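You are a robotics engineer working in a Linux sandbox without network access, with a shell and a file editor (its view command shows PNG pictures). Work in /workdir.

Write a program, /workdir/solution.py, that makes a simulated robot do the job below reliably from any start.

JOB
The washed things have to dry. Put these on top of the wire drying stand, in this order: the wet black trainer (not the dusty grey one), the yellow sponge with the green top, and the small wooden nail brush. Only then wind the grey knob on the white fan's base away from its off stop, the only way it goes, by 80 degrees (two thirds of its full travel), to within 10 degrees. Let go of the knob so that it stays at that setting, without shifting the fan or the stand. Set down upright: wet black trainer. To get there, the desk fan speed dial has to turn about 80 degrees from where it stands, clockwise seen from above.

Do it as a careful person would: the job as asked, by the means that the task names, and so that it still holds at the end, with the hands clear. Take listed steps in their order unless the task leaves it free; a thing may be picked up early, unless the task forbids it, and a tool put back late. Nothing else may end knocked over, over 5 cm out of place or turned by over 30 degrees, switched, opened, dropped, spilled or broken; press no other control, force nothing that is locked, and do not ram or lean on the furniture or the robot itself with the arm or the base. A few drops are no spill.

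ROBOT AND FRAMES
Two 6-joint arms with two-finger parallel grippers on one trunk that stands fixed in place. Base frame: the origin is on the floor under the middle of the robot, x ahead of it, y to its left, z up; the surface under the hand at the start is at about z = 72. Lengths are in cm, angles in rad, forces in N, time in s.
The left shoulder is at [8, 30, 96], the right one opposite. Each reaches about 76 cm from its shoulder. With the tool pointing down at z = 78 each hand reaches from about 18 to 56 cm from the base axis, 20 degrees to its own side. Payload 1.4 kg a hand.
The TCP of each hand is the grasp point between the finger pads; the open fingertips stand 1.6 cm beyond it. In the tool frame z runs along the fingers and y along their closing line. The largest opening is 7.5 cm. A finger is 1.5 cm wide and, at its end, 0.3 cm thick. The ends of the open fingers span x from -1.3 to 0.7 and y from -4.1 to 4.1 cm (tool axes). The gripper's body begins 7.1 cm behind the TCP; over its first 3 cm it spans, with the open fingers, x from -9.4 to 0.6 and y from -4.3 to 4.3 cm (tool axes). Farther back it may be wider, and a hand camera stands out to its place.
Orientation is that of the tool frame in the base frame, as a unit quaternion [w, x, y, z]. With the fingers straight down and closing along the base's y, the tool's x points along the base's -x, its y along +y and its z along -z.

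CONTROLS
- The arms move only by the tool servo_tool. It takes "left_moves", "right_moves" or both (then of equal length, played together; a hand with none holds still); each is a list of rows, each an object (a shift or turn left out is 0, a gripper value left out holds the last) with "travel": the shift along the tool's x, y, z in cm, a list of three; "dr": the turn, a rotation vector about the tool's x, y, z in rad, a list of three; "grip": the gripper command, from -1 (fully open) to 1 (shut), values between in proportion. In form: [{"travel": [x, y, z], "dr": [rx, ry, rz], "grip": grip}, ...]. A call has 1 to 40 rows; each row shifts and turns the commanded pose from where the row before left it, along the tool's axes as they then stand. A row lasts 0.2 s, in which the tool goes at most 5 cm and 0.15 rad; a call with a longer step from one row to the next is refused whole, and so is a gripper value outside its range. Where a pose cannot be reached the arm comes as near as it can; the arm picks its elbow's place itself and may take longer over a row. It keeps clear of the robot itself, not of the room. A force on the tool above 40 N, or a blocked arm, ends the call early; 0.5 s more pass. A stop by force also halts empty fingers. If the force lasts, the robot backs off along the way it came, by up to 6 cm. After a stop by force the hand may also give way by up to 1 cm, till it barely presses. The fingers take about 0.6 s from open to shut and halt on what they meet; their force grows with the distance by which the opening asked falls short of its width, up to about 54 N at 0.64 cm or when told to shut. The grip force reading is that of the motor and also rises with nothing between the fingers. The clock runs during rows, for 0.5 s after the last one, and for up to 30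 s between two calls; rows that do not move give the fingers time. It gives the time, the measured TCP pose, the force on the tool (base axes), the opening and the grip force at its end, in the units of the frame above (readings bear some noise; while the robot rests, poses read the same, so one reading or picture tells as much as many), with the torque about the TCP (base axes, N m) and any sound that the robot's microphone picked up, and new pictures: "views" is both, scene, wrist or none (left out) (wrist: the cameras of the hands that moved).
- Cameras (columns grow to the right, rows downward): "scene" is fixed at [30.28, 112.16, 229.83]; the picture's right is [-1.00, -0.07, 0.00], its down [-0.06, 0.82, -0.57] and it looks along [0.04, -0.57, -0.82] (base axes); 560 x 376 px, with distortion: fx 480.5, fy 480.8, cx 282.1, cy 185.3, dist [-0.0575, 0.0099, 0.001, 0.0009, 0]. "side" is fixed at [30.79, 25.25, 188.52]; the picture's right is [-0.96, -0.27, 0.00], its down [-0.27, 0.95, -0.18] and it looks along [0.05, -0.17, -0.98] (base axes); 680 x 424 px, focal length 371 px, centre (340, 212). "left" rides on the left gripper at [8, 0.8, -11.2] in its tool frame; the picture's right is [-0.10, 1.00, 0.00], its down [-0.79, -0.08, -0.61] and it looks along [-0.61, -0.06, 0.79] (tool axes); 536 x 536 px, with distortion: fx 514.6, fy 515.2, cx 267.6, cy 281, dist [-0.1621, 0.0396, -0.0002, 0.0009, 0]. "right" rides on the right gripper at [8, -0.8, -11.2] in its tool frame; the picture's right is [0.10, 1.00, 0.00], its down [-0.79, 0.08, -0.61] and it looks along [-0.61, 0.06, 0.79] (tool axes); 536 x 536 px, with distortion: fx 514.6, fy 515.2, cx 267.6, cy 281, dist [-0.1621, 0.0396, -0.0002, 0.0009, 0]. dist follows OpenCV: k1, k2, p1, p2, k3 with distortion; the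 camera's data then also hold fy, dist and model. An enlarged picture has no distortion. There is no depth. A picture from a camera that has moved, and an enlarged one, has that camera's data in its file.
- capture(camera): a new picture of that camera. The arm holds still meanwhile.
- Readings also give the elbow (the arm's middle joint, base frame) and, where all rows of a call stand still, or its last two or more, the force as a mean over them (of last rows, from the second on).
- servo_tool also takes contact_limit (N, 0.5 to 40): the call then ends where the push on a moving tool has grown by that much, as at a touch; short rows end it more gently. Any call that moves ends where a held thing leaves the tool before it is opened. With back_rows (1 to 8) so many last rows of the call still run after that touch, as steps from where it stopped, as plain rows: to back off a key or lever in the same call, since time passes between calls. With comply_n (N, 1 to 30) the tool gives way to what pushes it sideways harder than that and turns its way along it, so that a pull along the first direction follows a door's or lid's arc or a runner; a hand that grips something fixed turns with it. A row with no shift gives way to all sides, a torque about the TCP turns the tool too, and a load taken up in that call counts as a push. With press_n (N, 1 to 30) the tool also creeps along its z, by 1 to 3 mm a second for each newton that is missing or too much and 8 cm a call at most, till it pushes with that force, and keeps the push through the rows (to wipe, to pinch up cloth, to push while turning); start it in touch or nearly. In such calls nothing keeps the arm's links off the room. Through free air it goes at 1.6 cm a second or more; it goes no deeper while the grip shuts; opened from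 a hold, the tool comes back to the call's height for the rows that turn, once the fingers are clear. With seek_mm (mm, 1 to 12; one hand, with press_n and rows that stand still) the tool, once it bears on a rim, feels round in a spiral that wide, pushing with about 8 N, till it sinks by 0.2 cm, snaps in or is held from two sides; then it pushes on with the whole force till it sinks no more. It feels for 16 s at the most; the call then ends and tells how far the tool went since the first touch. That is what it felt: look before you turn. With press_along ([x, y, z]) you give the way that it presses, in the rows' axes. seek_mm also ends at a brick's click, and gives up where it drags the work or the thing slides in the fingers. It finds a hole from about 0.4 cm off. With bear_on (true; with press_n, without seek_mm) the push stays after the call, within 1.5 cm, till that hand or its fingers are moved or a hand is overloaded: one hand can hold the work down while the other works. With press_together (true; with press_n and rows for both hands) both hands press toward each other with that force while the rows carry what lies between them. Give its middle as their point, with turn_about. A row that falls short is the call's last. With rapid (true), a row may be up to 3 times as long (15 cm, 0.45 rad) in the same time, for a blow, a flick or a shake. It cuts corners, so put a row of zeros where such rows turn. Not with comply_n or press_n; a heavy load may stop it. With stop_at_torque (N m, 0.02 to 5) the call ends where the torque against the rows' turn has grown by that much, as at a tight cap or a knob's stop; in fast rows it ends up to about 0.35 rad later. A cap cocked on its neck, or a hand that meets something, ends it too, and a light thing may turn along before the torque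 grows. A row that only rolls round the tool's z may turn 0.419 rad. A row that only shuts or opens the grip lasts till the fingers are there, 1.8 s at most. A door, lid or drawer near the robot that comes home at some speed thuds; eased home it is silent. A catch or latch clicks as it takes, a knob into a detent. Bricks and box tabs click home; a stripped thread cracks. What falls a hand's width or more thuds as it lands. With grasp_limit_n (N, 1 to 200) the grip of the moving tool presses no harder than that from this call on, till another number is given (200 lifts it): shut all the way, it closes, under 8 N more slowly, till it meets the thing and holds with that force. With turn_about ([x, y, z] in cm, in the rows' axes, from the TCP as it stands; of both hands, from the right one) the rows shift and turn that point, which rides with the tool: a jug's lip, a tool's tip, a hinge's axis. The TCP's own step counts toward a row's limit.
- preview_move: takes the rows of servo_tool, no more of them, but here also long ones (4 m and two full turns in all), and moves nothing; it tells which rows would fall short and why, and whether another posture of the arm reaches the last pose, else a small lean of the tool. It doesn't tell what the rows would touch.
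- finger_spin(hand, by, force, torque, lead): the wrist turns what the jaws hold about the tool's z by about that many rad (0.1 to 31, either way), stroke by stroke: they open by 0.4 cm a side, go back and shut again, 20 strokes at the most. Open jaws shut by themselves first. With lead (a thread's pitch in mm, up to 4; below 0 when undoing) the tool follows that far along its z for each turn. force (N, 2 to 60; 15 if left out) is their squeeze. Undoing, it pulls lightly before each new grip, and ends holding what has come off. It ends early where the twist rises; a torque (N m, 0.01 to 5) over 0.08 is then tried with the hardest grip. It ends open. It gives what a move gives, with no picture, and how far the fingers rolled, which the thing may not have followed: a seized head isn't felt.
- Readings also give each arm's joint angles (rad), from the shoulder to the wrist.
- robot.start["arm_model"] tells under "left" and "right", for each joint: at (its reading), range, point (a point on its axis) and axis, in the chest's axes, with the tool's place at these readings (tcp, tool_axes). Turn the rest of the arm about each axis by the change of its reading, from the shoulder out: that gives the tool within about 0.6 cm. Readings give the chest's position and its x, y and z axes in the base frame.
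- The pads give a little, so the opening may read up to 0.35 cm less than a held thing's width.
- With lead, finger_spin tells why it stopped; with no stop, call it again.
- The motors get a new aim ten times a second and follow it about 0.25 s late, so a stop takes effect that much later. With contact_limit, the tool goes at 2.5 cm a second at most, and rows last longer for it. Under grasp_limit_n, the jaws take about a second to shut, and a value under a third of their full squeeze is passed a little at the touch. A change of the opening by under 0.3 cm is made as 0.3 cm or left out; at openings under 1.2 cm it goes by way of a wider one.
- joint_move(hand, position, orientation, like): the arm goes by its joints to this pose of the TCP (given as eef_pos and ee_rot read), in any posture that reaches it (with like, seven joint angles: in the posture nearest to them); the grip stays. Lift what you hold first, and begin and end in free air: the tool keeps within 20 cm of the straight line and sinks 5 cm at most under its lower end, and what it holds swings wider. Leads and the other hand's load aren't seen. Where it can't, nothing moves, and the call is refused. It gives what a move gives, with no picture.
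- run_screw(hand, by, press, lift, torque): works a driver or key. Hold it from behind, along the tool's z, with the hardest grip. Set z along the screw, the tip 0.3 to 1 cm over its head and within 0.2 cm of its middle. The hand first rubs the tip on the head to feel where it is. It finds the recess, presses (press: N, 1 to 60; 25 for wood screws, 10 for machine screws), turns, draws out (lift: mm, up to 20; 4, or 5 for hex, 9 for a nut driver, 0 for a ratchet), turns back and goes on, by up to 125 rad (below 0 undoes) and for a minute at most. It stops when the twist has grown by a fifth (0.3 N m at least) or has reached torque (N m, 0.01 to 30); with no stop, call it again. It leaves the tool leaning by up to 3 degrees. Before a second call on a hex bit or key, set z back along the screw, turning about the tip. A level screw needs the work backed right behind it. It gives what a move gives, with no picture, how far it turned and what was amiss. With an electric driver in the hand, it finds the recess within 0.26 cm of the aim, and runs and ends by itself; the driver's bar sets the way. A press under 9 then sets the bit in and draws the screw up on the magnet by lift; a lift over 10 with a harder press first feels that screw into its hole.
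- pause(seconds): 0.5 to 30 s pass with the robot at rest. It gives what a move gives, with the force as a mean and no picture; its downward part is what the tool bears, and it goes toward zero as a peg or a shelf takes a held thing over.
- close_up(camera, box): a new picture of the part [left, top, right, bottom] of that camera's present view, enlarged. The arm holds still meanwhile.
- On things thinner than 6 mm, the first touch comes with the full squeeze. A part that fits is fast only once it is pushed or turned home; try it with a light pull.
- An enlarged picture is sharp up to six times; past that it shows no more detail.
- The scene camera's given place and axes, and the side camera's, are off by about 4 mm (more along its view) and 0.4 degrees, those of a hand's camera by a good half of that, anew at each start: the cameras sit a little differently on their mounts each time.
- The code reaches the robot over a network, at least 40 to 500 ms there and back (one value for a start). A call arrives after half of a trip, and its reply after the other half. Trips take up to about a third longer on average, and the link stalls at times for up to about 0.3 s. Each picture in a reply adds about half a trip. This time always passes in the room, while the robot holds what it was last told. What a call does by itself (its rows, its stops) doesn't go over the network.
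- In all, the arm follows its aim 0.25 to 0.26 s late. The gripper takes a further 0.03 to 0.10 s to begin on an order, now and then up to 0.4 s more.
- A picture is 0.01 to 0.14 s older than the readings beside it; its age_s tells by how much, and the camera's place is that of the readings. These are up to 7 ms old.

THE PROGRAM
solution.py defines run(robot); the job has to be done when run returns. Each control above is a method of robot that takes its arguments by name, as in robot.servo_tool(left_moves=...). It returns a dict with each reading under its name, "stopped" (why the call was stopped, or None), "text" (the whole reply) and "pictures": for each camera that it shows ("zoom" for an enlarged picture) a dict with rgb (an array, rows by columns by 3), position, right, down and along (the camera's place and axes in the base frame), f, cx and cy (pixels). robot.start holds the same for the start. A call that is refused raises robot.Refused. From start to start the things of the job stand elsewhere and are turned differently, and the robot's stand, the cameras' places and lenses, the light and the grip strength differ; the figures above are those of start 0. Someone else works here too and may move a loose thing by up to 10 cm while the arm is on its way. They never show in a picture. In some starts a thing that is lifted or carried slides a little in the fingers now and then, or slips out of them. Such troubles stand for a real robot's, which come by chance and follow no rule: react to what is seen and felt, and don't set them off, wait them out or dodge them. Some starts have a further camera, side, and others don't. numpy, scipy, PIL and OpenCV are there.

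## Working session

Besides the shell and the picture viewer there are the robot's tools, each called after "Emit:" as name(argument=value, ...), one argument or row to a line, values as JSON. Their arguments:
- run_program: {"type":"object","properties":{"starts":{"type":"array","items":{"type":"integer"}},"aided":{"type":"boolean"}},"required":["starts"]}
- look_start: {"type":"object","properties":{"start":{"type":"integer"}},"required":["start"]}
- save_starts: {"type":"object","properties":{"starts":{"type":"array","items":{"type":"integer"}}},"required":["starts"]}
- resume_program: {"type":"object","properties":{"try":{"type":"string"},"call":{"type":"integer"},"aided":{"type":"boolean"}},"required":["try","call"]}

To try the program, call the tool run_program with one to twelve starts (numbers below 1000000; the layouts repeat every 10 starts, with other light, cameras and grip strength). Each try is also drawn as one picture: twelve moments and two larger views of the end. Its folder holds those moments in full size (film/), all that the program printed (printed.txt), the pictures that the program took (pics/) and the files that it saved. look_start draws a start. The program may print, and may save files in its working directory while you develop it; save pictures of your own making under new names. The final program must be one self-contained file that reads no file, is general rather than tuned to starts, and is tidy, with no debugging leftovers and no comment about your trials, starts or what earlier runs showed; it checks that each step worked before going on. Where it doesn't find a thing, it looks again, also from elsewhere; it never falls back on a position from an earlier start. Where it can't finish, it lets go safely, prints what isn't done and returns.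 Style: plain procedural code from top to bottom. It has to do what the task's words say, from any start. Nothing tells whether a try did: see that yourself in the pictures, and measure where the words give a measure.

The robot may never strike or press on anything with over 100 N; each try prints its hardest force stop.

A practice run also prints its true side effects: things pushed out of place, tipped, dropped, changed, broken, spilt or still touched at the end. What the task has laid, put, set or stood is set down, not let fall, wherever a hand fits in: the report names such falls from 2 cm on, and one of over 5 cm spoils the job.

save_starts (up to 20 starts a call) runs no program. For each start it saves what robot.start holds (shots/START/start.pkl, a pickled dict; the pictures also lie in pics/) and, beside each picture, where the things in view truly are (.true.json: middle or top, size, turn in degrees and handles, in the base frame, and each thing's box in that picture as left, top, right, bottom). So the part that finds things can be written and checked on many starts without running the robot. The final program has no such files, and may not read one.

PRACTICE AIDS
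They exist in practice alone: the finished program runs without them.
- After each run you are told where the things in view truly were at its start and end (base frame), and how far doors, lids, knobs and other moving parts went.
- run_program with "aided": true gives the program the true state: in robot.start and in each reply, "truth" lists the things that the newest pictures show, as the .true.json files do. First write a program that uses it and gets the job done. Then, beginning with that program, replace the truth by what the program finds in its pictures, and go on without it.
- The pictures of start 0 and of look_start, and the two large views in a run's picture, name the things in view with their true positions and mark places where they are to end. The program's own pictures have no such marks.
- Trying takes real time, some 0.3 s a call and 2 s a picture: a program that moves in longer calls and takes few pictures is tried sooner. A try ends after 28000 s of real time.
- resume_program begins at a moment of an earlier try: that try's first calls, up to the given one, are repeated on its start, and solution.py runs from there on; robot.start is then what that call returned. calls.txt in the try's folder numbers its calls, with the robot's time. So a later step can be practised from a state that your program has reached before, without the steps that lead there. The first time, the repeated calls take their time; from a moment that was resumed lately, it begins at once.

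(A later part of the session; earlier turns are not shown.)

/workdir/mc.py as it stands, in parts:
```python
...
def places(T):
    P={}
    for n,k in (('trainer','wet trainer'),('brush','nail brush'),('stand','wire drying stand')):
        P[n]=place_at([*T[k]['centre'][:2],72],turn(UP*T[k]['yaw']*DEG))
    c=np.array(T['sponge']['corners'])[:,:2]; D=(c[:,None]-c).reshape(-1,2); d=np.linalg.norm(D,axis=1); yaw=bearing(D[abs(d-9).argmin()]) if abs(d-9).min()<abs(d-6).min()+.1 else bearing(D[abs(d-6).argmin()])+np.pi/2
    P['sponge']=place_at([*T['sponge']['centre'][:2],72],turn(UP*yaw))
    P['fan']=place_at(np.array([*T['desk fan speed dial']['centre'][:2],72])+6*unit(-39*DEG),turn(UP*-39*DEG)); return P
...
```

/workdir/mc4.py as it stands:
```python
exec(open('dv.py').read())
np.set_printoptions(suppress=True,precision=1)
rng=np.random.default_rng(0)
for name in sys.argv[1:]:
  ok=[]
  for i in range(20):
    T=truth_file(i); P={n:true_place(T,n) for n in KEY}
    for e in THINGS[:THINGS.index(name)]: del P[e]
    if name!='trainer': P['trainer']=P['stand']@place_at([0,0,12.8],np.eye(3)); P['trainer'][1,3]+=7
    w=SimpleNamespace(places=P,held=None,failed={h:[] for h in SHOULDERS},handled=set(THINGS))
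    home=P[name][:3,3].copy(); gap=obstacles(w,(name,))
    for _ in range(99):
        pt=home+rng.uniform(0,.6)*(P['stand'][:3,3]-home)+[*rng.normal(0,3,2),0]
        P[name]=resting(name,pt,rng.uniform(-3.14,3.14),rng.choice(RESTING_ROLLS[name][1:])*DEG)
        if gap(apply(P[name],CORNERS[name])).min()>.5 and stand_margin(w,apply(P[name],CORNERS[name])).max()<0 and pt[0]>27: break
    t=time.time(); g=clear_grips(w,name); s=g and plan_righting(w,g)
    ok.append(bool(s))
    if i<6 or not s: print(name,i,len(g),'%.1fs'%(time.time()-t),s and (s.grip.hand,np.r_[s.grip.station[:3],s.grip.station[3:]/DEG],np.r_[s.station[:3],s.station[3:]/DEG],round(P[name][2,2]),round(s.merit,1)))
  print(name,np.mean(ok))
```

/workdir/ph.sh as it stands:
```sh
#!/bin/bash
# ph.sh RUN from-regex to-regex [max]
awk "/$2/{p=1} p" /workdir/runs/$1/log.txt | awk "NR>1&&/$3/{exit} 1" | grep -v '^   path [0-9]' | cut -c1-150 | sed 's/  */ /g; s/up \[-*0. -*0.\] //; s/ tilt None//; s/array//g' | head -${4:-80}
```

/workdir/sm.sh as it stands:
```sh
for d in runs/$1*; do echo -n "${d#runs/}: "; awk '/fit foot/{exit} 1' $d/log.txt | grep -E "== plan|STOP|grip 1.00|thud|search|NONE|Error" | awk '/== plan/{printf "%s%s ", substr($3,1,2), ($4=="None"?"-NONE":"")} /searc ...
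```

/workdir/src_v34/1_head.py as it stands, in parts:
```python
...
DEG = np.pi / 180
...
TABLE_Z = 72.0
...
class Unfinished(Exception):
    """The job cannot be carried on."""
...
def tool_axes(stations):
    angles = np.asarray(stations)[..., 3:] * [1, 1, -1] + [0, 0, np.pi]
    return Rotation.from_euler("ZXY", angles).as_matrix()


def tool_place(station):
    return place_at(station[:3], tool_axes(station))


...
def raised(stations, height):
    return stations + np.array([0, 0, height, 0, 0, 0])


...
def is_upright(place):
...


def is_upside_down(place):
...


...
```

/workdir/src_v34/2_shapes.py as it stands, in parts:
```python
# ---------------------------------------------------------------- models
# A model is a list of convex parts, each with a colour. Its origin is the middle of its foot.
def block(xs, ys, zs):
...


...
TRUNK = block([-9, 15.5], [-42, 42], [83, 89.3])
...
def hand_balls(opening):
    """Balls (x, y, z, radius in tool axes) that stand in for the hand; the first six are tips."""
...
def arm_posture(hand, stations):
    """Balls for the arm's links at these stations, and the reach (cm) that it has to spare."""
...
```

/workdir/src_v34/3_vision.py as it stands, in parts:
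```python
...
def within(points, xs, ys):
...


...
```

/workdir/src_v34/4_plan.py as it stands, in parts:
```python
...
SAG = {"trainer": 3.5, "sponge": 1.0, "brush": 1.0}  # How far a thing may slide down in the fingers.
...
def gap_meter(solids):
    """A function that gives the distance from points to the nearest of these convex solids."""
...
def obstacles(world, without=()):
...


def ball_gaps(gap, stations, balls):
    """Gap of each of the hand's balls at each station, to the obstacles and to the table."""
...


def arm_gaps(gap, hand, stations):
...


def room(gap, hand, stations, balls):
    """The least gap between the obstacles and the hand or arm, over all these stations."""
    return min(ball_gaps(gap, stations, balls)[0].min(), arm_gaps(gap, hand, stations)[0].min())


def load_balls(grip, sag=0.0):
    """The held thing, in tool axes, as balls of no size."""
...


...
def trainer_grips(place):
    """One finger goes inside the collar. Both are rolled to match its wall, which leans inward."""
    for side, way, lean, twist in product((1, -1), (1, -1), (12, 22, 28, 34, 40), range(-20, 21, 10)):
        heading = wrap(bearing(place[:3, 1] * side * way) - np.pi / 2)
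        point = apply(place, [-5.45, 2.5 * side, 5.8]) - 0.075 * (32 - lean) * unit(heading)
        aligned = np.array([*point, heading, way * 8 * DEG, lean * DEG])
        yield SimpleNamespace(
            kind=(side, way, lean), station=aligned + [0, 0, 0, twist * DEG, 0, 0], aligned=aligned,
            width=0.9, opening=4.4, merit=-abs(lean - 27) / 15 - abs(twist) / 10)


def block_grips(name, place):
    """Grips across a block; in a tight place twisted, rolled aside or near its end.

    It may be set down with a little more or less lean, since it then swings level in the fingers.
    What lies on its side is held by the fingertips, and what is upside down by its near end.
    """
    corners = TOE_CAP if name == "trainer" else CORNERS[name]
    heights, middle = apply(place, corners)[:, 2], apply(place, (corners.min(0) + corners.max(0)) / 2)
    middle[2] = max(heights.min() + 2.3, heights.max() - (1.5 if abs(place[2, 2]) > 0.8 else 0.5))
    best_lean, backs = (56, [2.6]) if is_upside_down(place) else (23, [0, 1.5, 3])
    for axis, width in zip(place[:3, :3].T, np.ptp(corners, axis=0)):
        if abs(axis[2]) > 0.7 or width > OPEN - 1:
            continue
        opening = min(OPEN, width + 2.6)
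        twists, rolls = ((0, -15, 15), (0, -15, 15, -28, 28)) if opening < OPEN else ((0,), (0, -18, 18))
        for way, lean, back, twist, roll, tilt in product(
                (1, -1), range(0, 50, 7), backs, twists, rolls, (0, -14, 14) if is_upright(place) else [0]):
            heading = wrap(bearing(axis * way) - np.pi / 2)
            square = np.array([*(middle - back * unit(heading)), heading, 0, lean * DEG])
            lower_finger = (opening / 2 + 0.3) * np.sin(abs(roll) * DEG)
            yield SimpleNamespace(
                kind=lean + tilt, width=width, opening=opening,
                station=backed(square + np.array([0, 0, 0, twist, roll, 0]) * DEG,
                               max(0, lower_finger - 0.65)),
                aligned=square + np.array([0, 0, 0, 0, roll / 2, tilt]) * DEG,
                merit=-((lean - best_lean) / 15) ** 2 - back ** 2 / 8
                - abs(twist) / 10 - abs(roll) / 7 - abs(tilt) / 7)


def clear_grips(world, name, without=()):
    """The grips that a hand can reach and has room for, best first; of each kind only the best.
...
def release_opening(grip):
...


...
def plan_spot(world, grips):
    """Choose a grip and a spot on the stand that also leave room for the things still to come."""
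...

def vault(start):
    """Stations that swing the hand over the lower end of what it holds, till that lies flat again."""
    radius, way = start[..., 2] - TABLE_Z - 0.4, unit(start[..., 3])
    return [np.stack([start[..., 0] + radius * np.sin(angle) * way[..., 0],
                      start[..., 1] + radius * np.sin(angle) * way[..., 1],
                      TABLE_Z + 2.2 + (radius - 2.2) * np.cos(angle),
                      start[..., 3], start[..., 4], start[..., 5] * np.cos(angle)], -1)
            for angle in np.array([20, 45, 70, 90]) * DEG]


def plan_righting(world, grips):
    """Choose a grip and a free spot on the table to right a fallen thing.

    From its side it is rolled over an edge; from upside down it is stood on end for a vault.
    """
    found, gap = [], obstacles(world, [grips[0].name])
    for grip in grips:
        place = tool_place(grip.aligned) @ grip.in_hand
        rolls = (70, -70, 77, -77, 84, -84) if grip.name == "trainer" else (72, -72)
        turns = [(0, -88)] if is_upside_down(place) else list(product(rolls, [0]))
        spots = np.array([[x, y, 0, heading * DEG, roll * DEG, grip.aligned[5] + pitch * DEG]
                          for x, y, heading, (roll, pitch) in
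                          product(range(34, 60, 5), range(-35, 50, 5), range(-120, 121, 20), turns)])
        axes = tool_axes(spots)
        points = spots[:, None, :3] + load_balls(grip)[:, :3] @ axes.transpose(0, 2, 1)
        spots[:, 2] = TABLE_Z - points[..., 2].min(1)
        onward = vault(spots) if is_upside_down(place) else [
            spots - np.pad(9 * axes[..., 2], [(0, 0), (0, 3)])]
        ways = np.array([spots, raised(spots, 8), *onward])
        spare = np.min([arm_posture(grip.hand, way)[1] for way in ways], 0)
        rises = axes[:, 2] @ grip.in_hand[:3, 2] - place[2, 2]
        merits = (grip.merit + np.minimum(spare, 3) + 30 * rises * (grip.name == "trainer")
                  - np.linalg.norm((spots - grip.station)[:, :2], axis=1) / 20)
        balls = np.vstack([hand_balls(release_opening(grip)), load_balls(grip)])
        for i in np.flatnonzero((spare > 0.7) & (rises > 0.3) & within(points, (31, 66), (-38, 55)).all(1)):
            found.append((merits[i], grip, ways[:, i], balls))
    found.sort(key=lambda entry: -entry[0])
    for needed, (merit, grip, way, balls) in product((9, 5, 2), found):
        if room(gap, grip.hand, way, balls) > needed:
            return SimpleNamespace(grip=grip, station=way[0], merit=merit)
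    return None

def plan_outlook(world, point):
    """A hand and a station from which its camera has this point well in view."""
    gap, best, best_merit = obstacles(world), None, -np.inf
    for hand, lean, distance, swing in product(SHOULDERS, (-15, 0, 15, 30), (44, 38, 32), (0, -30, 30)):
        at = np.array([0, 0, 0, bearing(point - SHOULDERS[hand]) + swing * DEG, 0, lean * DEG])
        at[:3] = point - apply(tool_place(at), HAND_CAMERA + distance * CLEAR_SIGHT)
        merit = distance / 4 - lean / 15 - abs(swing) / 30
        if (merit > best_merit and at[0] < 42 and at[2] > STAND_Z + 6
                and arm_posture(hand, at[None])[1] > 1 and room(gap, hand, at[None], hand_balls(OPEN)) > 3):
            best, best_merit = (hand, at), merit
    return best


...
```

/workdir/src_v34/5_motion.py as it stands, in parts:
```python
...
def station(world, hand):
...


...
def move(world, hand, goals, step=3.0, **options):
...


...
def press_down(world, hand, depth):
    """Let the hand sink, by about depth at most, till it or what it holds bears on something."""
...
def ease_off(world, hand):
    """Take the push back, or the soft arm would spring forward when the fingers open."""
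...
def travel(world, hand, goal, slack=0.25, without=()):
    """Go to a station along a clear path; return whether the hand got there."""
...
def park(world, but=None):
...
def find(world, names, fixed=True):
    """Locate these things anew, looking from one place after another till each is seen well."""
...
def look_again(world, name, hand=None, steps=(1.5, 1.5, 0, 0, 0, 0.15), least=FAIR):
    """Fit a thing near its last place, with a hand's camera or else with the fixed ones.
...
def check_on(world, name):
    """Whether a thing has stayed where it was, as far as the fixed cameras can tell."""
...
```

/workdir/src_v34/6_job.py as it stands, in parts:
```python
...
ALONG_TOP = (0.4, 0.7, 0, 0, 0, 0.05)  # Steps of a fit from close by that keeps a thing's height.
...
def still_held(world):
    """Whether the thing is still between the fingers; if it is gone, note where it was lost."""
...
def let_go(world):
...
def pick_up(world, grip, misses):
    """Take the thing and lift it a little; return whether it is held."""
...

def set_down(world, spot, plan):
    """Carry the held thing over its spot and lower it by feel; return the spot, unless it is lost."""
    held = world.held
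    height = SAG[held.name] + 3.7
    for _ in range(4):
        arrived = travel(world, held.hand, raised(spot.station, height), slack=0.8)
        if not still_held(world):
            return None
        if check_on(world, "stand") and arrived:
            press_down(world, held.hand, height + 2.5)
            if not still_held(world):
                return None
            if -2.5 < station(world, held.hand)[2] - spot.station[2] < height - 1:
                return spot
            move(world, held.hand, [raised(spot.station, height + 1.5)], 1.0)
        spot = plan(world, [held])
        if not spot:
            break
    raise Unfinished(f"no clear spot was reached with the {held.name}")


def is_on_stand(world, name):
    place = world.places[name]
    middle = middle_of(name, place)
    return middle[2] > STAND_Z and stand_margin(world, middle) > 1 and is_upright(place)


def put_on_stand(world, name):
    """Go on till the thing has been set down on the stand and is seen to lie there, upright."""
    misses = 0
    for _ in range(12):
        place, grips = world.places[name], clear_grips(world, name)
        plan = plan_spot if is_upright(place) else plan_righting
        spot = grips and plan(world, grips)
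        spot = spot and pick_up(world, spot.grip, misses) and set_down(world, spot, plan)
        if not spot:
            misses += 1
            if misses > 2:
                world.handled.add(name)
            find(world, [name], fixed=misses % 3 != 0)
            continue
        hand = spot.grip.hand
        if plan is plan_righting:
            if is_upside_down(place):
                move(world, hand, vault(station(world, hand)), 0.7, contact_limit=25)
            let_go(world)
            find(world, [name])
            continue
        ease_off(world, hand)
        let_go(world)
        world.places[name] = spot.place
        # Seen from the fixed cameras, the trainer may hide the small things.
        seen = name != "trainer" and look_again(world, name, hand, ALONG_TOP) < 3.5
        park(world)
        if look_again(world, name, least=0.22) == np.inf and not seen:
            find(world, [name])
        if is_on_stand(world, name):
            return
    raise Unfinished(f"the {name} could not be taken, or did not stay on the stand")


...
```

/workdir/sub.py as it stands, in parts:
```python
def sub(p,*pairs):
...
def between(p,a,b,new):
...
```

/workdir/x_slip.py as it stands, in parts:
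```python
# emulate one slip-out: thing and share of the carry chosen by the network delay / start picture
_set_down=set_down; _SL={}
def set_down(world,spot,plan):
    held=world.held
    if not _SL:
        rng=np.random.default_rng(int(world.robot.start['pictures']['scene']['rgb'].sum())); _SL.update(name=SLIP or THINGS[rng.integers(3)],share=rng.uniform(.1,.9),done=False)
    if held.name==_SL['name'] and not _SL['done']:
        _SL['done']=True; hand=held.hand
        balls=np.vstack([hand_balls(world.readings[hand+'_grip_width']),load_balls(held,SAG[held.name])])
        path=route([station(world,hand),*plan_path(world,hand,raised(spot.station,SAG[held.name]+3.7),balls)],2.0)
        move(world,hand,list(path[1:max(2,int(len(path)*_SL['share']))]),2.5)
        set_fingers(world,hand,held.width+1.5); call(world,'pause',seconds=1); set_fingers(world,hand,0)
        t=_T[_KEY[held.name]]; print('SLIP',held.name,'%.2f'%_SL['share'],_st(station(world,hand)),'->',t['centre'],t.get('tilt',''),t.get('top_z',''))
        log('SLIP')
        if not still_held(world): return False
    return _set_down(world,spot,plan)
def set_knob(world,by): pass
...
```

```bash
cd /workdir && cat t33.py; grep -n "TRUNK" src/*.py
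```

```text
exec(open('dv.py').read())
np.set_printoptions(suppress=True,precision=1)
g=gap_meter([TRUNK])
for s in ([29.9,-11.3,77.9,-22.4,-18.3,28],[29.6,-12,75.5,-22.5,-18,28],[29.2,-12.1,74.9,-24.5,-18,28],[29.6,-12.1,74.3,-23.9,0,21],[30.8,-11.5,74.9,-23.6,-18,35]):
    s=np.array(s)*[1,1,1,DEG,DEG,DEG]; a,b=arm_gaps(g,'right',s[None]); print(ball_gaps(g,s[None],hand_balls(7.5))[0][0,-5:],a,b)
src/2_shapes.py:81:TRUNK = block([-9, 15.5], [-42, 42], [83, 89.3])
src/3_vision.py:81:    if ((TRUNK - view.position) @ view.axes[2]).min() > 10:
src/3_vision.py:82:        fill(view, mask, TRUNK, 1)
src/4_plan.py:49:    return gap_meter([TRUNK] + [solid for name, place in world.places.items()
```

```bash
cd /workdir && export OMP_NUM_THREADS=1 OPENBLAS_NUM_THREADS=1 && cat > e1.py <<'EOF'
from sub import *
sub('2_shapes.py',('''TRUNK = block([-9, 15.5], [-42, 42], [83, 89.3])
''','''TRUNK = block([-9, 15.5], [-42, 42], [83, 89.3])
TRUNK_ZONE = block([-9, 18], [-44, 44], [80.5, 91.8])  # The arms stop this far short of the trunk.
'''))
sub('4_plan.py',('''gap_meter([TRUNK] + [solid for name, place in world.places.items()
                                if''','''gap_meter([TRUNK_ZONE] + [solid for name, place in world.places.items()
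                                     if'''),
('''    """The least gap between the obstacles and the hand or arm, over all these stations."""
    return min(ball_gaps(gap, stations, balls)[0].min(), arm_gaps(gap, hand, stations)[0].min())
''','''    """The least gap between the obstacles and the hand or arm along a list of stations.

    Each entry of the list may also hold many stations: the result then holds as many gaps.
    """
    flat = np.reshape(stations, (-1, 6))
    gaps = np.hstack([ball_gaps(gap, flat, balls)[0], arm_gaps(gap, hand, flat)[0]])
    return gaps.min(1).reshape(np.shape(stations)[:-1]).min(0)
'''),
('''            width=0.9, opening=4.4, merit=''','''            width=0.9, opening=4.4, vaults=False, merit='''),
('''    What lies on its side is held by the fingertips, and what is upside down by its near end.
''','''    What lies on its side is held by the fingertips. What is upside down can make a vault
    if it is held by its near end with much lean.
'''),
('''    middle[2] = max(heights.min() + 2.3, heights.max() - (1.5 if abs(place[2, 2]) > 0.8 else 0.5))
    best_lean, backs = (56, [2.6]) if is_upside_down(place) else (23, [0, 1.5, 3])
''','''    if is_upside_down(place):
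        middle[2], backs = heights.min() + 1.9, (0, 2.6)
    else:
        depth = 1.5 if is_upright(place) else 0.5
        middle[2], backs = max(heights.min() + 2.3, heights.max() - depth), (0, 1.5, 3)
'''),
('''            yield SimpleNamespace(
                kind=lean + tilt, width=width, opening=opening,
''','''            vaults = is_upside_down(place) and back > 0 and lean >= 35
            yield SimpleNamespace(
                kind=lean + tilt, width=width, opening=opening, vaults=vaults,
'''),
('''                merit=-((lean - best_lean) / 15) ** 2 - back ** 2 / 8
''','''                merit=(lean / 6 if vaults else -((lean - 23) / 15) ** 2 - back ** 2 / 8)
'''),
)
between('4_plan.py','def vault(start):','def plan_outlook','''def vault(start):
    """Stations that swing the hand over the lower end of what it holds, till that lies flat."""
    x, y, z, heading, roll, lean = start.T
    radius = z - TABLE_Z - 0.6
    return [np.stack([x + radius * np.sin(angle) * np.cos(heading),
                      y + radius * np.sin(angle) * np.sin(heading),
                      TABLE_Z + 2.2 + (radius - 2.2) * np.cos(angle),
                      heading, roll, lean * min(1, 2 - angle / (45 * DEG))], -1)
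            for angle in np.array([0, 20, 45, 70, 90]) * DEG]


def plan_righting(world, grips):
    """Choose a grip and a free spot on the table, for a thing that can't go on the stand as it lies.

    From its side it is rolled over an edge, from upside down it is stood on end for a vault.
    Otherwise it is only brought to where there is more room.
    """
    name, found = grips[0].name, []
    gap = obstacles(world, [name])
    for grip in grips:
        rise = (tool_place(grip.aligned) @ grip.in_hand)[2, 2]
        rolls = (70, -70, 77, -77, 84, -84) if name == "trainer" else (60, -60)
        turns = product(rolls if abs(rise) < 0.8 else [0], [-88 * grip.vaults])
        spots = np.array([[x, y, 0, heading * DEG, roll * DEG, grip.aligned[5] + pitch * DEG]
                          for x, y, heading, (roll, pitch) in
                          product(range(34, 60, 5), range(-35, 50, 5), range(-120, 121, 20), turns)])
        axes = tool_axes(spots)
        points = spots[:, None, :3] + load_balls(grip)[:, :3] @ axes.transpose(0, 2, 1)
        spots[:, 2] = TABLE_Z - points[..., 2].min(1)
        drawn_out = spots - np.pad(9 * axes[..., 2], [(0, 0), (0, 3)])
        ways = np.array([raised(spots, 8), *(vault(spots) if grip.vaults else [spots, drawn_out])])
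        spare = np.min([arm_posture(grip.hand, way)[1] for way in ways], 0)
        gains = axes[:, 2] @ grip.in_hand[:3, 2] - rise
        picks = (spare > 0.7) & (gains > -0.3) & within(points, (31, 66), (-38, 55)).all(1)
        if picks.any():
            balls = np.vstack([hand_balls(release_opening(grip)), load_balls(grip)])
            clear = room(gap, grip.hand, ways[:, picks], balls)
            merits = (grip.merit + np.minimum(spare, 3) + gains * (30 if name == "trainer" else 6)
                      - np.linalg.norm((spots - grip.station)[:, :2], axis=1) / 20)[picks]
            merits += 0.7 * np.minimum(clear, 9)
            found += [SimpleNamespace(grip=grip, station=spot, merit=merit)
                      for spot, merit in zip(spots[picks][clear > 2], merits[clear > 2])]
    return max(found, key=lambda spot: spot.merit, default=None)


''')
between('6_job.py','def set_down(','def is_on_stand','''def turn_over(world, spot):
    """Set the held thing down on the table so that it comes to lie the right way up."""
    held = world.held
    arrived = travel(world, held.hand, raised(spot.station, SAG[held.name] + 3.7), slack=0.8)
    if still_held(world):
        if arrived and held.vaults:
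            move(world, held.hand, vault(spot.station), 0.7, contact_limit=25)
        else:
            press_down(world, held.hand, 30)
        let_go(world)


def set_on_stand(world, spot):
    """Carry the held thing over its spot, lower it by feel and let go; return whether that was done."""
    held = world.held
    height = SAG[held.name] + 3.7
    for _ in range(4):
        arrived = travel(world, held.hand, raised(spot.station, height), slack=0.8)
        if not still_held(world):
            return False
        if check_on(world, "stand") and arrived:
            press_down(world, held.hand, height + 2.5)
            if not still_held(world):
                return False
            if -2.5 < station(world, held.hand)[2] - spot.station[2] < height - 1:
                ease_off(world, held.hand)
                let_go(world)
                world.places[held.name] = spot.place
                return True
            move(world, held.hand, [raised(spot.station, height + 1.5)], 1.0)
        spot = plan_spot(world, [held])
        if not spot:
            break
    raise Unfinished(f"no clear spot was reached with the {held.name}")


''')
between('6_job.py','def put_on_stand(','# ------','''def put_on_stand(world, name):
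    """Go on till the thing has been set down on the stand and is seen to lie there, upright."""
    misses = 0
    for _ in range(12):
        grips = clear_grips(world, name)
        on_stand = grips and is_upright(world.places[name]) and plan_spot(world, grips)
        spot = on_stand or grips and plan_righting(world, grips)
        taken = spot and pick_up(world, spot.grip, misses)
        if taken and not on_stand:
            turn_over(world, spot)
            find(world, [name])
        elif taken and set_on_stand(world, spot):
            # Seen from the fixed cameras, the trainer may hide the small things.
            seen = name != "trainer" and look_again(world, name, spot.grip.hand, ALONG_TOP) < 3.5
            park(world)
            if look_again(world, name, least=0.22) == np.inf and not seen:
                find(world, [name])
            if is_on_stand(world, name):
                return
        else:
            misses += 1
            if misses > 2:
                world.handled.add(name)
            find(world, [name], fixed=misses % 3 != 0)
    raise Unfinished(f"the {name} could not be taken, or did not stay on the stand")


''')
s=open('x_slip.py').read()
s=s.replace('_set_down=set_down','_set_down=set_on_stand').replace('def set_down(world,spot,plan)','def set_on_stand(world,spot)').replace('_set_down(world,spot,plan)','_set_down(world,spot)')
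open('x_slip.py','w').write(s)
EOF
python3 e1.py && grep -n "room(" src/*.py && ./build.sh dev x_res.py && time python3 mc4.py brush sponge trainer
```

```text
src/4_plan.py:64:def room(gap, hand, stations, balls):
src/4_plan.py:214:            clear = room(gap, grip.hand, way_out, balls)
src/4_plan.py:294:            clear = room(gap, grip.hand, ways[:, picks], balls)
src/4_plan.py:311:                and arm_posture(hand, at[None])[1] > 1 and room(gap, hand, at[None], hand_balls(OPEN)) > 3):
src/6_job.py:260:        return min(2.0, room(gap, hand, stations, hand_balls(KNOB_OPENING))) - abs(swing) / 30
1503 solution.py
brush 0 15 3.0s ('right', array([29.1,  6.6, 74.7, 47.7, 28. , 42. ]), array([ 34. , -30. ,  79.4, -80. ,   0. , -46. ]), -1, np.float64(16.5))
brush 1 15 2.5s ('left', array([ 34.7,   9.9,  75.1, -26.3,   0. ,  21. ]), array([ 44. ,  35. ,  74.8,   0. , -60. ,  21. ]), 0, np.float64(17.3))
brush 2 16 2.7s ('right', array([38.5,  8.1, 75.1, -1.9,  0. , 28. ]), array([ 39. , -25. ,  74.8,  20. ,  60. ,  28. ]), 0, np.float64(16.2))
brush 3 16 3.8s ('left', array([35.6,  6.3, 75.1, 10.5,  0. , 28. ]), array([ 59. ,  45. ,  74.8, -20. ,  60. ,  28. ]), 0, np.float64(13.0))
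brush 4 12 3.0s ('left', array([ 32.1,   6.6,  75.3, -11.6, -15. ,  21. ]), array([ 44.,  30.,  75.,   0., -60.,  21.]), 0, np.float64(7.3))
brush 5 12 2.2s ('right', array([ 32.7,   5.1,  75.1, -30.5,   0. ,  28. ]), array([ 39. , -30. ,  74.8,  20. ,  60. ,  28. ]), 0, np.float64(6.1))
brush 8 0 0.3s []
brush 0.95
sponge 0 8 0.9s ('right', array([ 45.5, -31.3,  73.9,  -1.2,   0. ,  49. ]), array([  39. ,  -30. ,   79.2, -100. ,    0. ,  -39. ]), -1, np.float64(27.4))
sponge 1 16 2.0s ('right', array([ 38. , -19. ,  73.9,  75.9,   0. ,  49. ]), array([  39. ,  -30. ,   79.2, -100. ,    0. ,  -39. ]), -1, np.float64(27.2))
sponge 2 16 2.5s ('right', array([ 47.9, -17.5,  77.5,  28.3,   0. ,  42. ]), array([ 54. , -20. ,  76.1,  80. , -60. ,  42. ]), 0, np.float64(12.7))
sponge 3 15 2.4s ('right', array([ 37.1, -14.8,  77.5,  10.8,   0. ,  28. ]), array([ 39. , -30. ,  76.1,  20. ,  60. ,  28. ]), 0, np.float64(12.9))
sponge 4 12 2.3s ('left', array([ 36.4, -15.1,  77.5,  14.9,   0. ,  35. ]), array([ 49. ,  30. ,  76.1, -20. , -60. ,  35. ]), 0, np.float64(7.1))
sponge 5 11 1.6s ('right', array([ 40.3, -14.5,  74.5, -53.4,  18. ,  42. ]), array([  39. ,  -30. ,   79.1, -100. ,    0. ,  -46. ]), -1, np.float64(13.4))
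sponge 1.0
trainer 0 8 2.5s ('left', array([ 32.9,  38.9,  79.6, -53.3,   0. ,  21. ]), array([  59. ,   45. ,   76.3, -100. ,   84. ,   21. ]), 0, np.float64(42.0))
trainer 1 15 5.0s ('left', array([ 38.3,  25.8,  79.7, -26.7,   0. ,  42. ]), array([ 59. ,  35. ,  77.1, -80. ,  77. ,  42. ]), 0, np.float64(40.2))
trainer 2 13 4.0s ('left', array([40.8, 25.9, 79.6, 34.2,  0. , 21. ]), array([  59. ,   45. ,   76.3, -100. ,   84. ,   21. ]), 0, np.float64(42.0))
trainer 3 8 2.3s ('left', array([54.1, 37.6, 79.6, 64. ,  0. , 21. ]), array([ 59. ,  40. ,  76.3,  40. , -84. ,  21. ]), 0, np.float64(47.4))
trainer 4 8 2.6s ('left', array([ 34.6,  36.1,  79.7, -22.9,   0. ,  21. ]), array([ 44. ,  45. ,  77.9,  20. , -70. ,  21. ]), 0, np.float64(42.7))
trainer 5 10 3.2s ('left', array([45.3, 27.5, 79.6, 17.5,  0. , 21. ]), array([  59. ,   45. ,   76.3, -100. ,   84. ,   21. ]), 0, np.float64(42.0))
trainer 1.0
real	2m52.129s
user	2m37.506s
sys	0m3.184s
```

Emit:
resume_program(
  try="043_start137",
  call=83,
  aided=true,
)

```text
start 137: the program ran to its end; ended at 833 s after 269 calls; force stops 0; side effects: nail brush was dropped, not set down; picture: runs/051_start137/film.png
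truly, at the start (base frame, cm): wet trainer middle [43.2, 36.4, 77.5], turned 170.0 degrees; wire drying stand top [58.0, 5.5, 84.8], turned 83.0 degrees; sponge middle [44.2, -23.5, 73.6]; nail brush middle [36.4, 16.0, 73.7], turned 152.0 degrees; desk fan speed dial middle [66.3, -28.2, 76.7], turned to 0.0 degrees (shut 0.0, open 120.0); desk fan vanes middle [68.5, -30.0, 98.5], turned to -0.6 degrees (shut 0.0, open 180.0); wire drying stand middle [58.0, 5.5, 78.4], turned 83.0 degrees; desk fan middle [71.7, -32.6, 91.9], turned -129.0 degrees
truly, at the end (base frame, cm): wet trainer middle [56.1, 15.6, 90.3], turned 160.0 degrees; wire drying stand top [58.0, 5.5, 84.8], turned 83.0 degrees; sponge middle [61.6, -1.4, 86.4]; nail brush middle [41.3, -34.8, 73.7], turned 78.0 degrees; desk fan speed dial middle [66.3, -28.2, 76.7], turned to 0.0 degrees (shut 0.0, open 120.0)
truly, parts that move: desk fan speed dial turns from 0 (shut) to 120 (open) degrees: 0 at the start, 0 to 0 on the way, 0 at the end; desk fan vanes turns from 0 (shut) to 180 (open) degrees: -0.6 at the start, -0.6 to -0.6 on the way, -0.6 at the end
Traceback (most recent call last):
  File "solution.py", line 1498, in run
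    try: _run(robot)
         ~~~~^^^^^^^
  File "solution.py", line 1431, in run
    if not is_on_stand(world,name): put_on_stand(world,name); break
                                    ~~~~~~~~~~~~^^^^^^^^^^^^
  File "solution.py", line 1285, in put_on_stand
    raise Unfinished(f"the {name} could not be taken, or did not stay on the stand")
<run_path>.Unfinished: the brush could not be taken, or did not stay on the stand
```

Emit:
resume_program(
  try="043_start139",
  call=67,
  aided=true,
)

```text
start 139: the program ran to its end; ended at 610 s after 163 calls; force stops 0; side effects: none; picture: runs/052_start139/film.png
truly, at the start (base frame, cm): wet trainer middle [46.7, 40.6, 77.5], turned -136.0 degrees; wire drying stand top [51.6, 4.8, 84.8], turned 89.0 degrees; sponge middle [28.9, -14.9, 73.6]; nail brush middle [29.2, 14.9, 73.7], turned 52.0 degrees; desk fan speed dial middle [61.3, -28.2, 76.7], turned to 0.0 degrees (shut 0.0, open 120.0); desk fan vanes middle [63.5, -30.0, 98.5], turned to -0.6 degrees (shut 0.0, open 180.0); desk fan middle [66.7, -32.6, 91.9], turned -129.0 degrees; wire drying stand middle [51.6, 4.8, 78.4], turned 89.0 degrees
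truly, at the end (base frame, cm): wet trainer middle [52.6, 12.8, 90.3], turned -161.0 degrees; wire drying stand top [51.6, 4.8, 84.8], turned 89.0 degrees; sponge middle [56.5, -1.1, 86.4]; nail brush middle [29.2, 14.9, 73.7], turned 52.0 degrees; desk fan speed dial middle [61.3, -28.2, 76.7], turned to 0.0 degrees (shut 0.0, open 120.0); desk fan vanes middle [63.5, -30.0, 98.5], turned to -0.6 degrees (shut 0.0, open 180.0); wire drying stand middle [51.6, 4.8, 78.4], turned 89.0 degrees
truly, parts that move: desk fan speed dial turns from 0 (shut) to 120 (open) degrees: 0 at the start, 0 to 0 on the way, 0 at the end; desk fan vanes turns from 0 (shut) to 180 (open) degrees: -0.6 at the start, -0.6 to -0.6 on the way, -0.6 at the end
```

Emit:
resume_program(
  try="041_start122",
  call=87,
  aided=true,
)

```text
start 122: the program ran to its end; ended at 408 s after 79 calls; force stops 0; side effects: none; picture: runs/053_start122/film.png
truly, at the start (base frame, cm): wet trainer middle [42.0, 41.7, 77.5], turned -95.0 degrees; wire drying stand top [60.4, 4.9, 84.8], turned -96.0 degrees; sponge middle [46.3, -22.0, 73.6]; nail brush middle [35.2, 1.8, 73.7], turned 12.0 degrees; desk fan speed dial middle [66.3, -28.2, 76.7], turned to 0.0 degrees (shut 0.0, open 120.0); desk fan vanes middle [68.5, -30.0, 98.5], turned to -0.6 degrees (shut 0.0, open 180.0); desk fan middle [71.7, -32.6, 91.9], turned -129.0 degrees; wire drying stand middle [60.4, 4.9, 78.4], turned -96.0 degrees
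truly, at the end (base frame, cm): wet trainer middle [60.6, 10.9, 90.3], turned -42.0 degrees; wire drying stand top [60.4, 4.9, 84.8], turned -96.0 degrees; sponge middle [66.1, -6.2, 86.4]; nail brush middle [52.4, -4.0, 86.5], turned 32.0 degrees; desk fan speed dial middle [66.3, -28.2, 76.7], turned to 0.0 degrees (shut 0.0, open 120.0)
truly, parts that move: desk fan speed dial turns from 0 (shut) to 120 (open) degrees: 0 at the start, 0 to 0 on the way, 0 at the end; desk fan vanes turns from 0 (shut) to 180 (open) degrees: -0.6 at the start, -0.6 to -0.6 on the way, -0.6 at the end
```

```bash
cd /workdir && ./sm.sh 05; ./ph.sh 051_start137 "== plan" zzz 90
```

```text
050_start122: st.70 ss.82 sb.62 sb.88 br (3.41) LEFT STOP (0.0) sb.65 sb.92 br (3.62) LEFT STOP sb.48 sb.93 br (3.62) 
051_start137: st.69 ss.79 sb.80 sb.00 sb.90 br (3.35) sb.75 sb.90 br (3.59) LEFT STOP (0.0) sb.60 sb.73 br (3.55) sb.54 sb.84 br sb.55 sb.85 br sb.83 br sb.51 sb.84 br sb.52 sb.84 br sb.86 br sb.53 sb.85 br sb.54 sb.85 br (3.55) sb.38 sb.79 br (2.85) LEFT STOP sb.77 sb.95 
052_start139: st.67 ss.69 sb.66 sb0.15 sb0.17 sb.00 sb0.14 sb0.17 sb.91 sp (5.61) (0.0) ss.75 sp (4.45) (3.37) (3.37) (1.7) (0.0) ss.53 sp (2.31) (0.0) ss.75 sp (5.37) (0.0) 
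053_start122: st.70 ss.82 sb.62 sb.88 br (3.54) sb.54 sb.93 br (3.58) 
== plan brush RIGHTING ('right', '38.4 5.0 75.1 22.9 0.0 42.0', '1.1', '->', '44.0 -25.0 74.8 20.0 60.0 42.0', '13.9')
 255.2 r n1 grip -1.00 20.9 -33.1 100.2 -9.8 -0.8 14.7 w 7.45 F [2 2 2] 
 260.3 r n19 33.9 3.5 84.4 23.6 0.5 42.9 w 7.45 F [-3 -5 1] 
 261.1 r n1 33.8 3.2 83.4 23.0 0.1 41.9 w 7.45 F [-1 -1 2] 
 fit brush #16 q 0.94 up [-21. 53.] moved 0.9 err [ 0.2 -1.2 2.7 -0. ] tilt 90
 263.1 r n5 37.3 4.6 81.4 21.4 -0.4 41.8 w 7.45 F [-2 -3 2] 
 264.1 r n2 38.1 4.8 80.8 21.7 -0.0 41.7 w 7.45 F [-3 -4 1] 
 fit brush #17 q 0.94 up [-22. 53.] moved 0.2 err [ 0.3 -1.1 2.7 0.1] tilt 90
 266.0 r n1 grip -0.57 38.3 5.0 81.0 21.9 0.2 42.2 w 5.85 F [-2 -3 1] 
 268.2 r n8 38.4 5.2 79.5 21.9 0.0 42.0 w 5.85 F [-1 0 1] 
 aside -0.00
 270.3 r n5 38.5 5.4 76.0 21.9 0.3 42.5 w 5.85 F [2 2 1] 
 target 38.3 5.1 75.7 22.1 0.0 42.0
 truth nail brush [39.9, 5.4, 73.8] 22.0 90 
 272.9 r n1 grip 1.00 38.5 5.3 75.9 22.2 0.0 42.5 w 3.35 F [0 1 1] 
 truth nail brush [39.1, 4.4, 77.0] 22.0 91 
 274.5 r n5 37.8 4.5 79.2 22.3 -1.1 40.2 w 3.35 F [ 0 0 -4] 
 truth nail brush [39.7, 5.2, 78.8] 22.0 90 
 275.5 r n2 38.3 5.2 81.0 22.0 -0.2 41.5 w 3.35 F [ 0 0 -3] 
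 truth nail brush [45.2, -22.4, 79.2] 22.0 28 
 283.3 r n31 44.3 -24.4 79.9 22.1 60.4 44.4 w 3.35 F [ 0 -1 0] 
 truth nail brush [45.4, -22.3, 74.1] 23.0 27 
 287.9 r n20 PRESS 44.4 -24.3 74.7 24.0 61.5 46.2 w 3.35 F [-3 1 4] 
 290.2 r n8 PRESS 44.5 -24.2 74.6 25.2 62.6 47.3 w 3.35 F [-2 1 6] 
 truth nail brush [45.5, -22.6, 74.0] 23.0 16 
 291.2 r n1 grip -0.28 44.4 -24.2 74.8 27.0 63.0 48.9 w 4.72 F [-2 -1 6] 
 truth nail brush [45.8, -23.1, 73.7] 23.0 0 
 293.0 r n6 46.0 -27.5 75.7 23.9 61.8 46.0 w 4.76 F [-1 1 2] 
 293.8 r n1 grip -0.28 46.0 -27.6 75.7 23.9 61.8 46.0 w 4.76 F [-2 1 1] 
 296.8 r n12 42.4 -33.8 78.4 25.0 62.3 47.1 w 4.76 F [-3 4 1] 
 300.9 r n14 20.9 -33.1 99.6 -9.8 0.5 15.1 w 4.76 F [ 0 -1 -2] 
 search brush #19 q 0.75 (([ 45.8, -23. , 72. ]), ([0., 0., 1.])) err [ 0. 0.1 0. -1.2] tilt 0
 312.4 l n1 grip -1.00 20.9 32.9 100.3 10.3 -0.4 15.5 w 7.45 F [2 0 0] 
 316.7 l n16 33.9 -7.0 97.8 -53.0 -0.2 15.6 w 7.45 F [-8 11 -5] 
 search brush #20 q 0.90 (([ 46.4, -26.2, 72. ]), ([0., 0., 1.])) err [ 0.6 -3.1 0. 2.6] tilt 0
 323.2 l n16 21.3 32.8 100.2 10.0 0.9 15.3 w 7.45 F [ 3 -1 2] 
 fit brush #22 q 0.72 moved 3.6 err [-0.1 0.2 0. -0.1] tilt 0
== plan brush ('right', '45.7 -22.9 74.3 22.9 0.0 35.0', '3.9', '->', '51.9 4.7 87.1 34.3 0.0 35.0', '14.8')
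 329.7 r n1 grip -1.00 21.0 -33.1 99.8 -9.8 0.5 15.2 w 7.49 F [-1 1 -2] 
 333.5 r n11 42.0 -24.8 83.0 22.2 -0.4 34.5 w 7.49 F [-3 -1 2] 
 fit brush #23 q 0.90 moved 0.3 err [0.2 0.1 0.2 0.3] tilt 0
 335.4 r n5 45.4 -23.2 80.3 23.7 -0.1 34.9 w 7.49 F [-6 -1 1] 
 336.2 r n1 46.0 -23.0 79.7 23.7 -0.1 35.1 w 7.49 F [-6 -1 2] 
 fit brush #24 q 0.92 moved 0.2 err [ 0. 0.2 0.2 -0.1] tilt 0
 337.8 r n1 grip -0.65 46.2 -22.9 79.8 23.5 -0.1 35.5 w 6.28 F [-2 0 2] 
 340.0 r n8 45.9 -22.9 78.4 23.1 0.2 35.1 w 6.28 F [-2 -1 1] 
 aside 0.03
 342.1 r n5 46.1 -22.8 74.7 22.9 0.0 35.5 w 6.28 F [2 0 3] 
 target 45.8 -22.9 74.5 22.9 0.0 35.0
 344.7 r n1 grip 1.00 46.1 -22.8 74.7 22.9 0.0 35.5 w 3.59 F [0 0 2] 
 truth nail brush [44.5, -23.3, 77.4] 23.0 3 
 346.3 r n5 45.0 -23.1 78.4 22.8 0.7 33.1 w 3.59 F [ 1 1 -5] 
 truth nail brush [45.4, -23.3, 78.5] 23.0 1 
 347.3 r n2 45.8 -22.9 79.7 22.8 -0.0 34.8 w 3.59 F [ 3 -1 -4] 
 truth nail brush [49.2, -16.0, 73.7] -111.0 180 
 352.4 r n20 49.7 -6.2 95.7 31.6 -0.6 36.7 w 1.64 F [4 1 2] STOP stopped in row 13 (right hand): the held thing left the tool; the commanded 
 353.2 r n1 grip 1.00 49.7 -6.1 95.7 31.7 -0.6 36.6 w 0.0 F [2 1 2] 
 357.3 r n15 21.3 -33.1 100.0 -10.1 -0.2 15.7 w 0.0 F [2 0 1] 
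 search brush #26 q 0.60 (([ 49.2, -14.7, 72. ]), ([0., 0., 1.])) err [-0. 1.3 0. 1.3] tilt 180
 370.2 l n1 grip -1.00 21.3 32.8 100.2 10.1 0.9 15.1 w 7.45 F [0 0 0] 
 373.7 l n11 34.9 6.4 97.2 -39.0 0.4 15.6 w 7.45 F [-6 5 -4] 
 search brush #27 q 0.73 (([ 51.1, -19.5, 75.3]), ([ 0., -0., -1.])) err [ 1.9 -3.5 3.3 6. ] tilt 180
 380.3 l n12 21.4 33.1 100.2 9.3 0.5 14.8 w 7.45 F [ 2 -1 2] 
 fit brush #29 q 0.79 up [ 0. -0.] moved 4.8 err [ 0.4 0.2 3.3 -4.3] tilt 180
== plan brush RIGHTING ('right', '48.5 -18.1 73.9 64.7 0.0 49.0', '12.7', '->', '39.0 -20.0 79.4 -100.0 0.0 -39.0', '27.3')
 384.3 r n1 grip -1.00 21.2 -33.1 100.0 -10.2 -0.2 15.5 w 7.49 F [2 1 2] 
 388.3 r n13 45.4 -23.2 82.5 64.6 0.2 49.2 w 7.49 F [-6 2 1] 
 fit brush #30 q 0.44 up [ 0. -0.] moved 1.6 err [0.9 1.4 2.7 0.7] tilt 180
 390.6 r n7 48.7 -18.1 79.7 69.8 0.2 49.1 w 7.49 F [-8 0 2] 
 391.6 r n2 49.1 -17.1 79.0 70.0 0.5 49.1 w 7.49 F [-3 -1 1] 
 fit brush #31 q 0.59 up [ 0. -0.] moved 1.0 err [ 0.7 2.2 2.7 -1.7] tilt 180
 393.3 r n1 grip -0.65 49.4 -17.0 79.1 69.8 0.1 49.3 w 6.32 F [-6 0 1] 
 395.5 r n8 48.9 -16.2 77.8 67.8 0.0 48.8 w 6.32 F [-4 0 1] 
 aside 0.02
 397.6 r n5 49.0 -16.1 74.1 67.5 -0.1 49.1 w 6.32 F [ 1 -1 2] 
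 target 48.9 -16.2 73.9 67.3 0.0 49.0
 truth nail brush [49.3, -16.0, 73.7] -113.0 180 
 400.2 r n1 grip 1.00 49.1 -16.1 74.0 67.5 -0.3 49.1 w 3.55 F [-1 0 4] 
 truth nail brush [48.4, -16.2, 77.4] -113.0 178 
 402.0 r n6 48.3 -16.3 77.8 67.3 1.2 47.9 w 3.55 F [ 1 0 -3] 
 truth nail brush [48.9, -16.1, 78.5] -113.0 179 
 403.0 r n2 48.8 -16.3 78.9 67.3 0.4 48.5 w 3.55 F [ 2 0 -2] 
 truth nail brush [40.2, -19.9, 83.9] 93.0 98 
 412.3 r n40 40.0 -20.1 84.3 -88.0 0.7 -32.3 w 3.55 F [ 5 -1 -3] 
 truth nail brush [39.4, -19.7, 83.8] 86.0 92 
 413.7 r n4 39.3 -19.9 84.2 -99.8 1.0 -38.6 w 3.55 F [ 4 -2 -2] 
 truth nail brush [38.9, -23.5, 76.8] 81.0 122 
 423.3 r n40 38.8 -23.8 76.9 -98.9 0.9 -10.9 w 3.59 F [-4 3 8] 
 truth nail brush [39.0, -23.4, 76.8] 81.0 124 
 424.1 r n1 38.8 -23.7 76.7 -99.1 0.9 -9.6 w 3.59 F [-1 2 9] 
```

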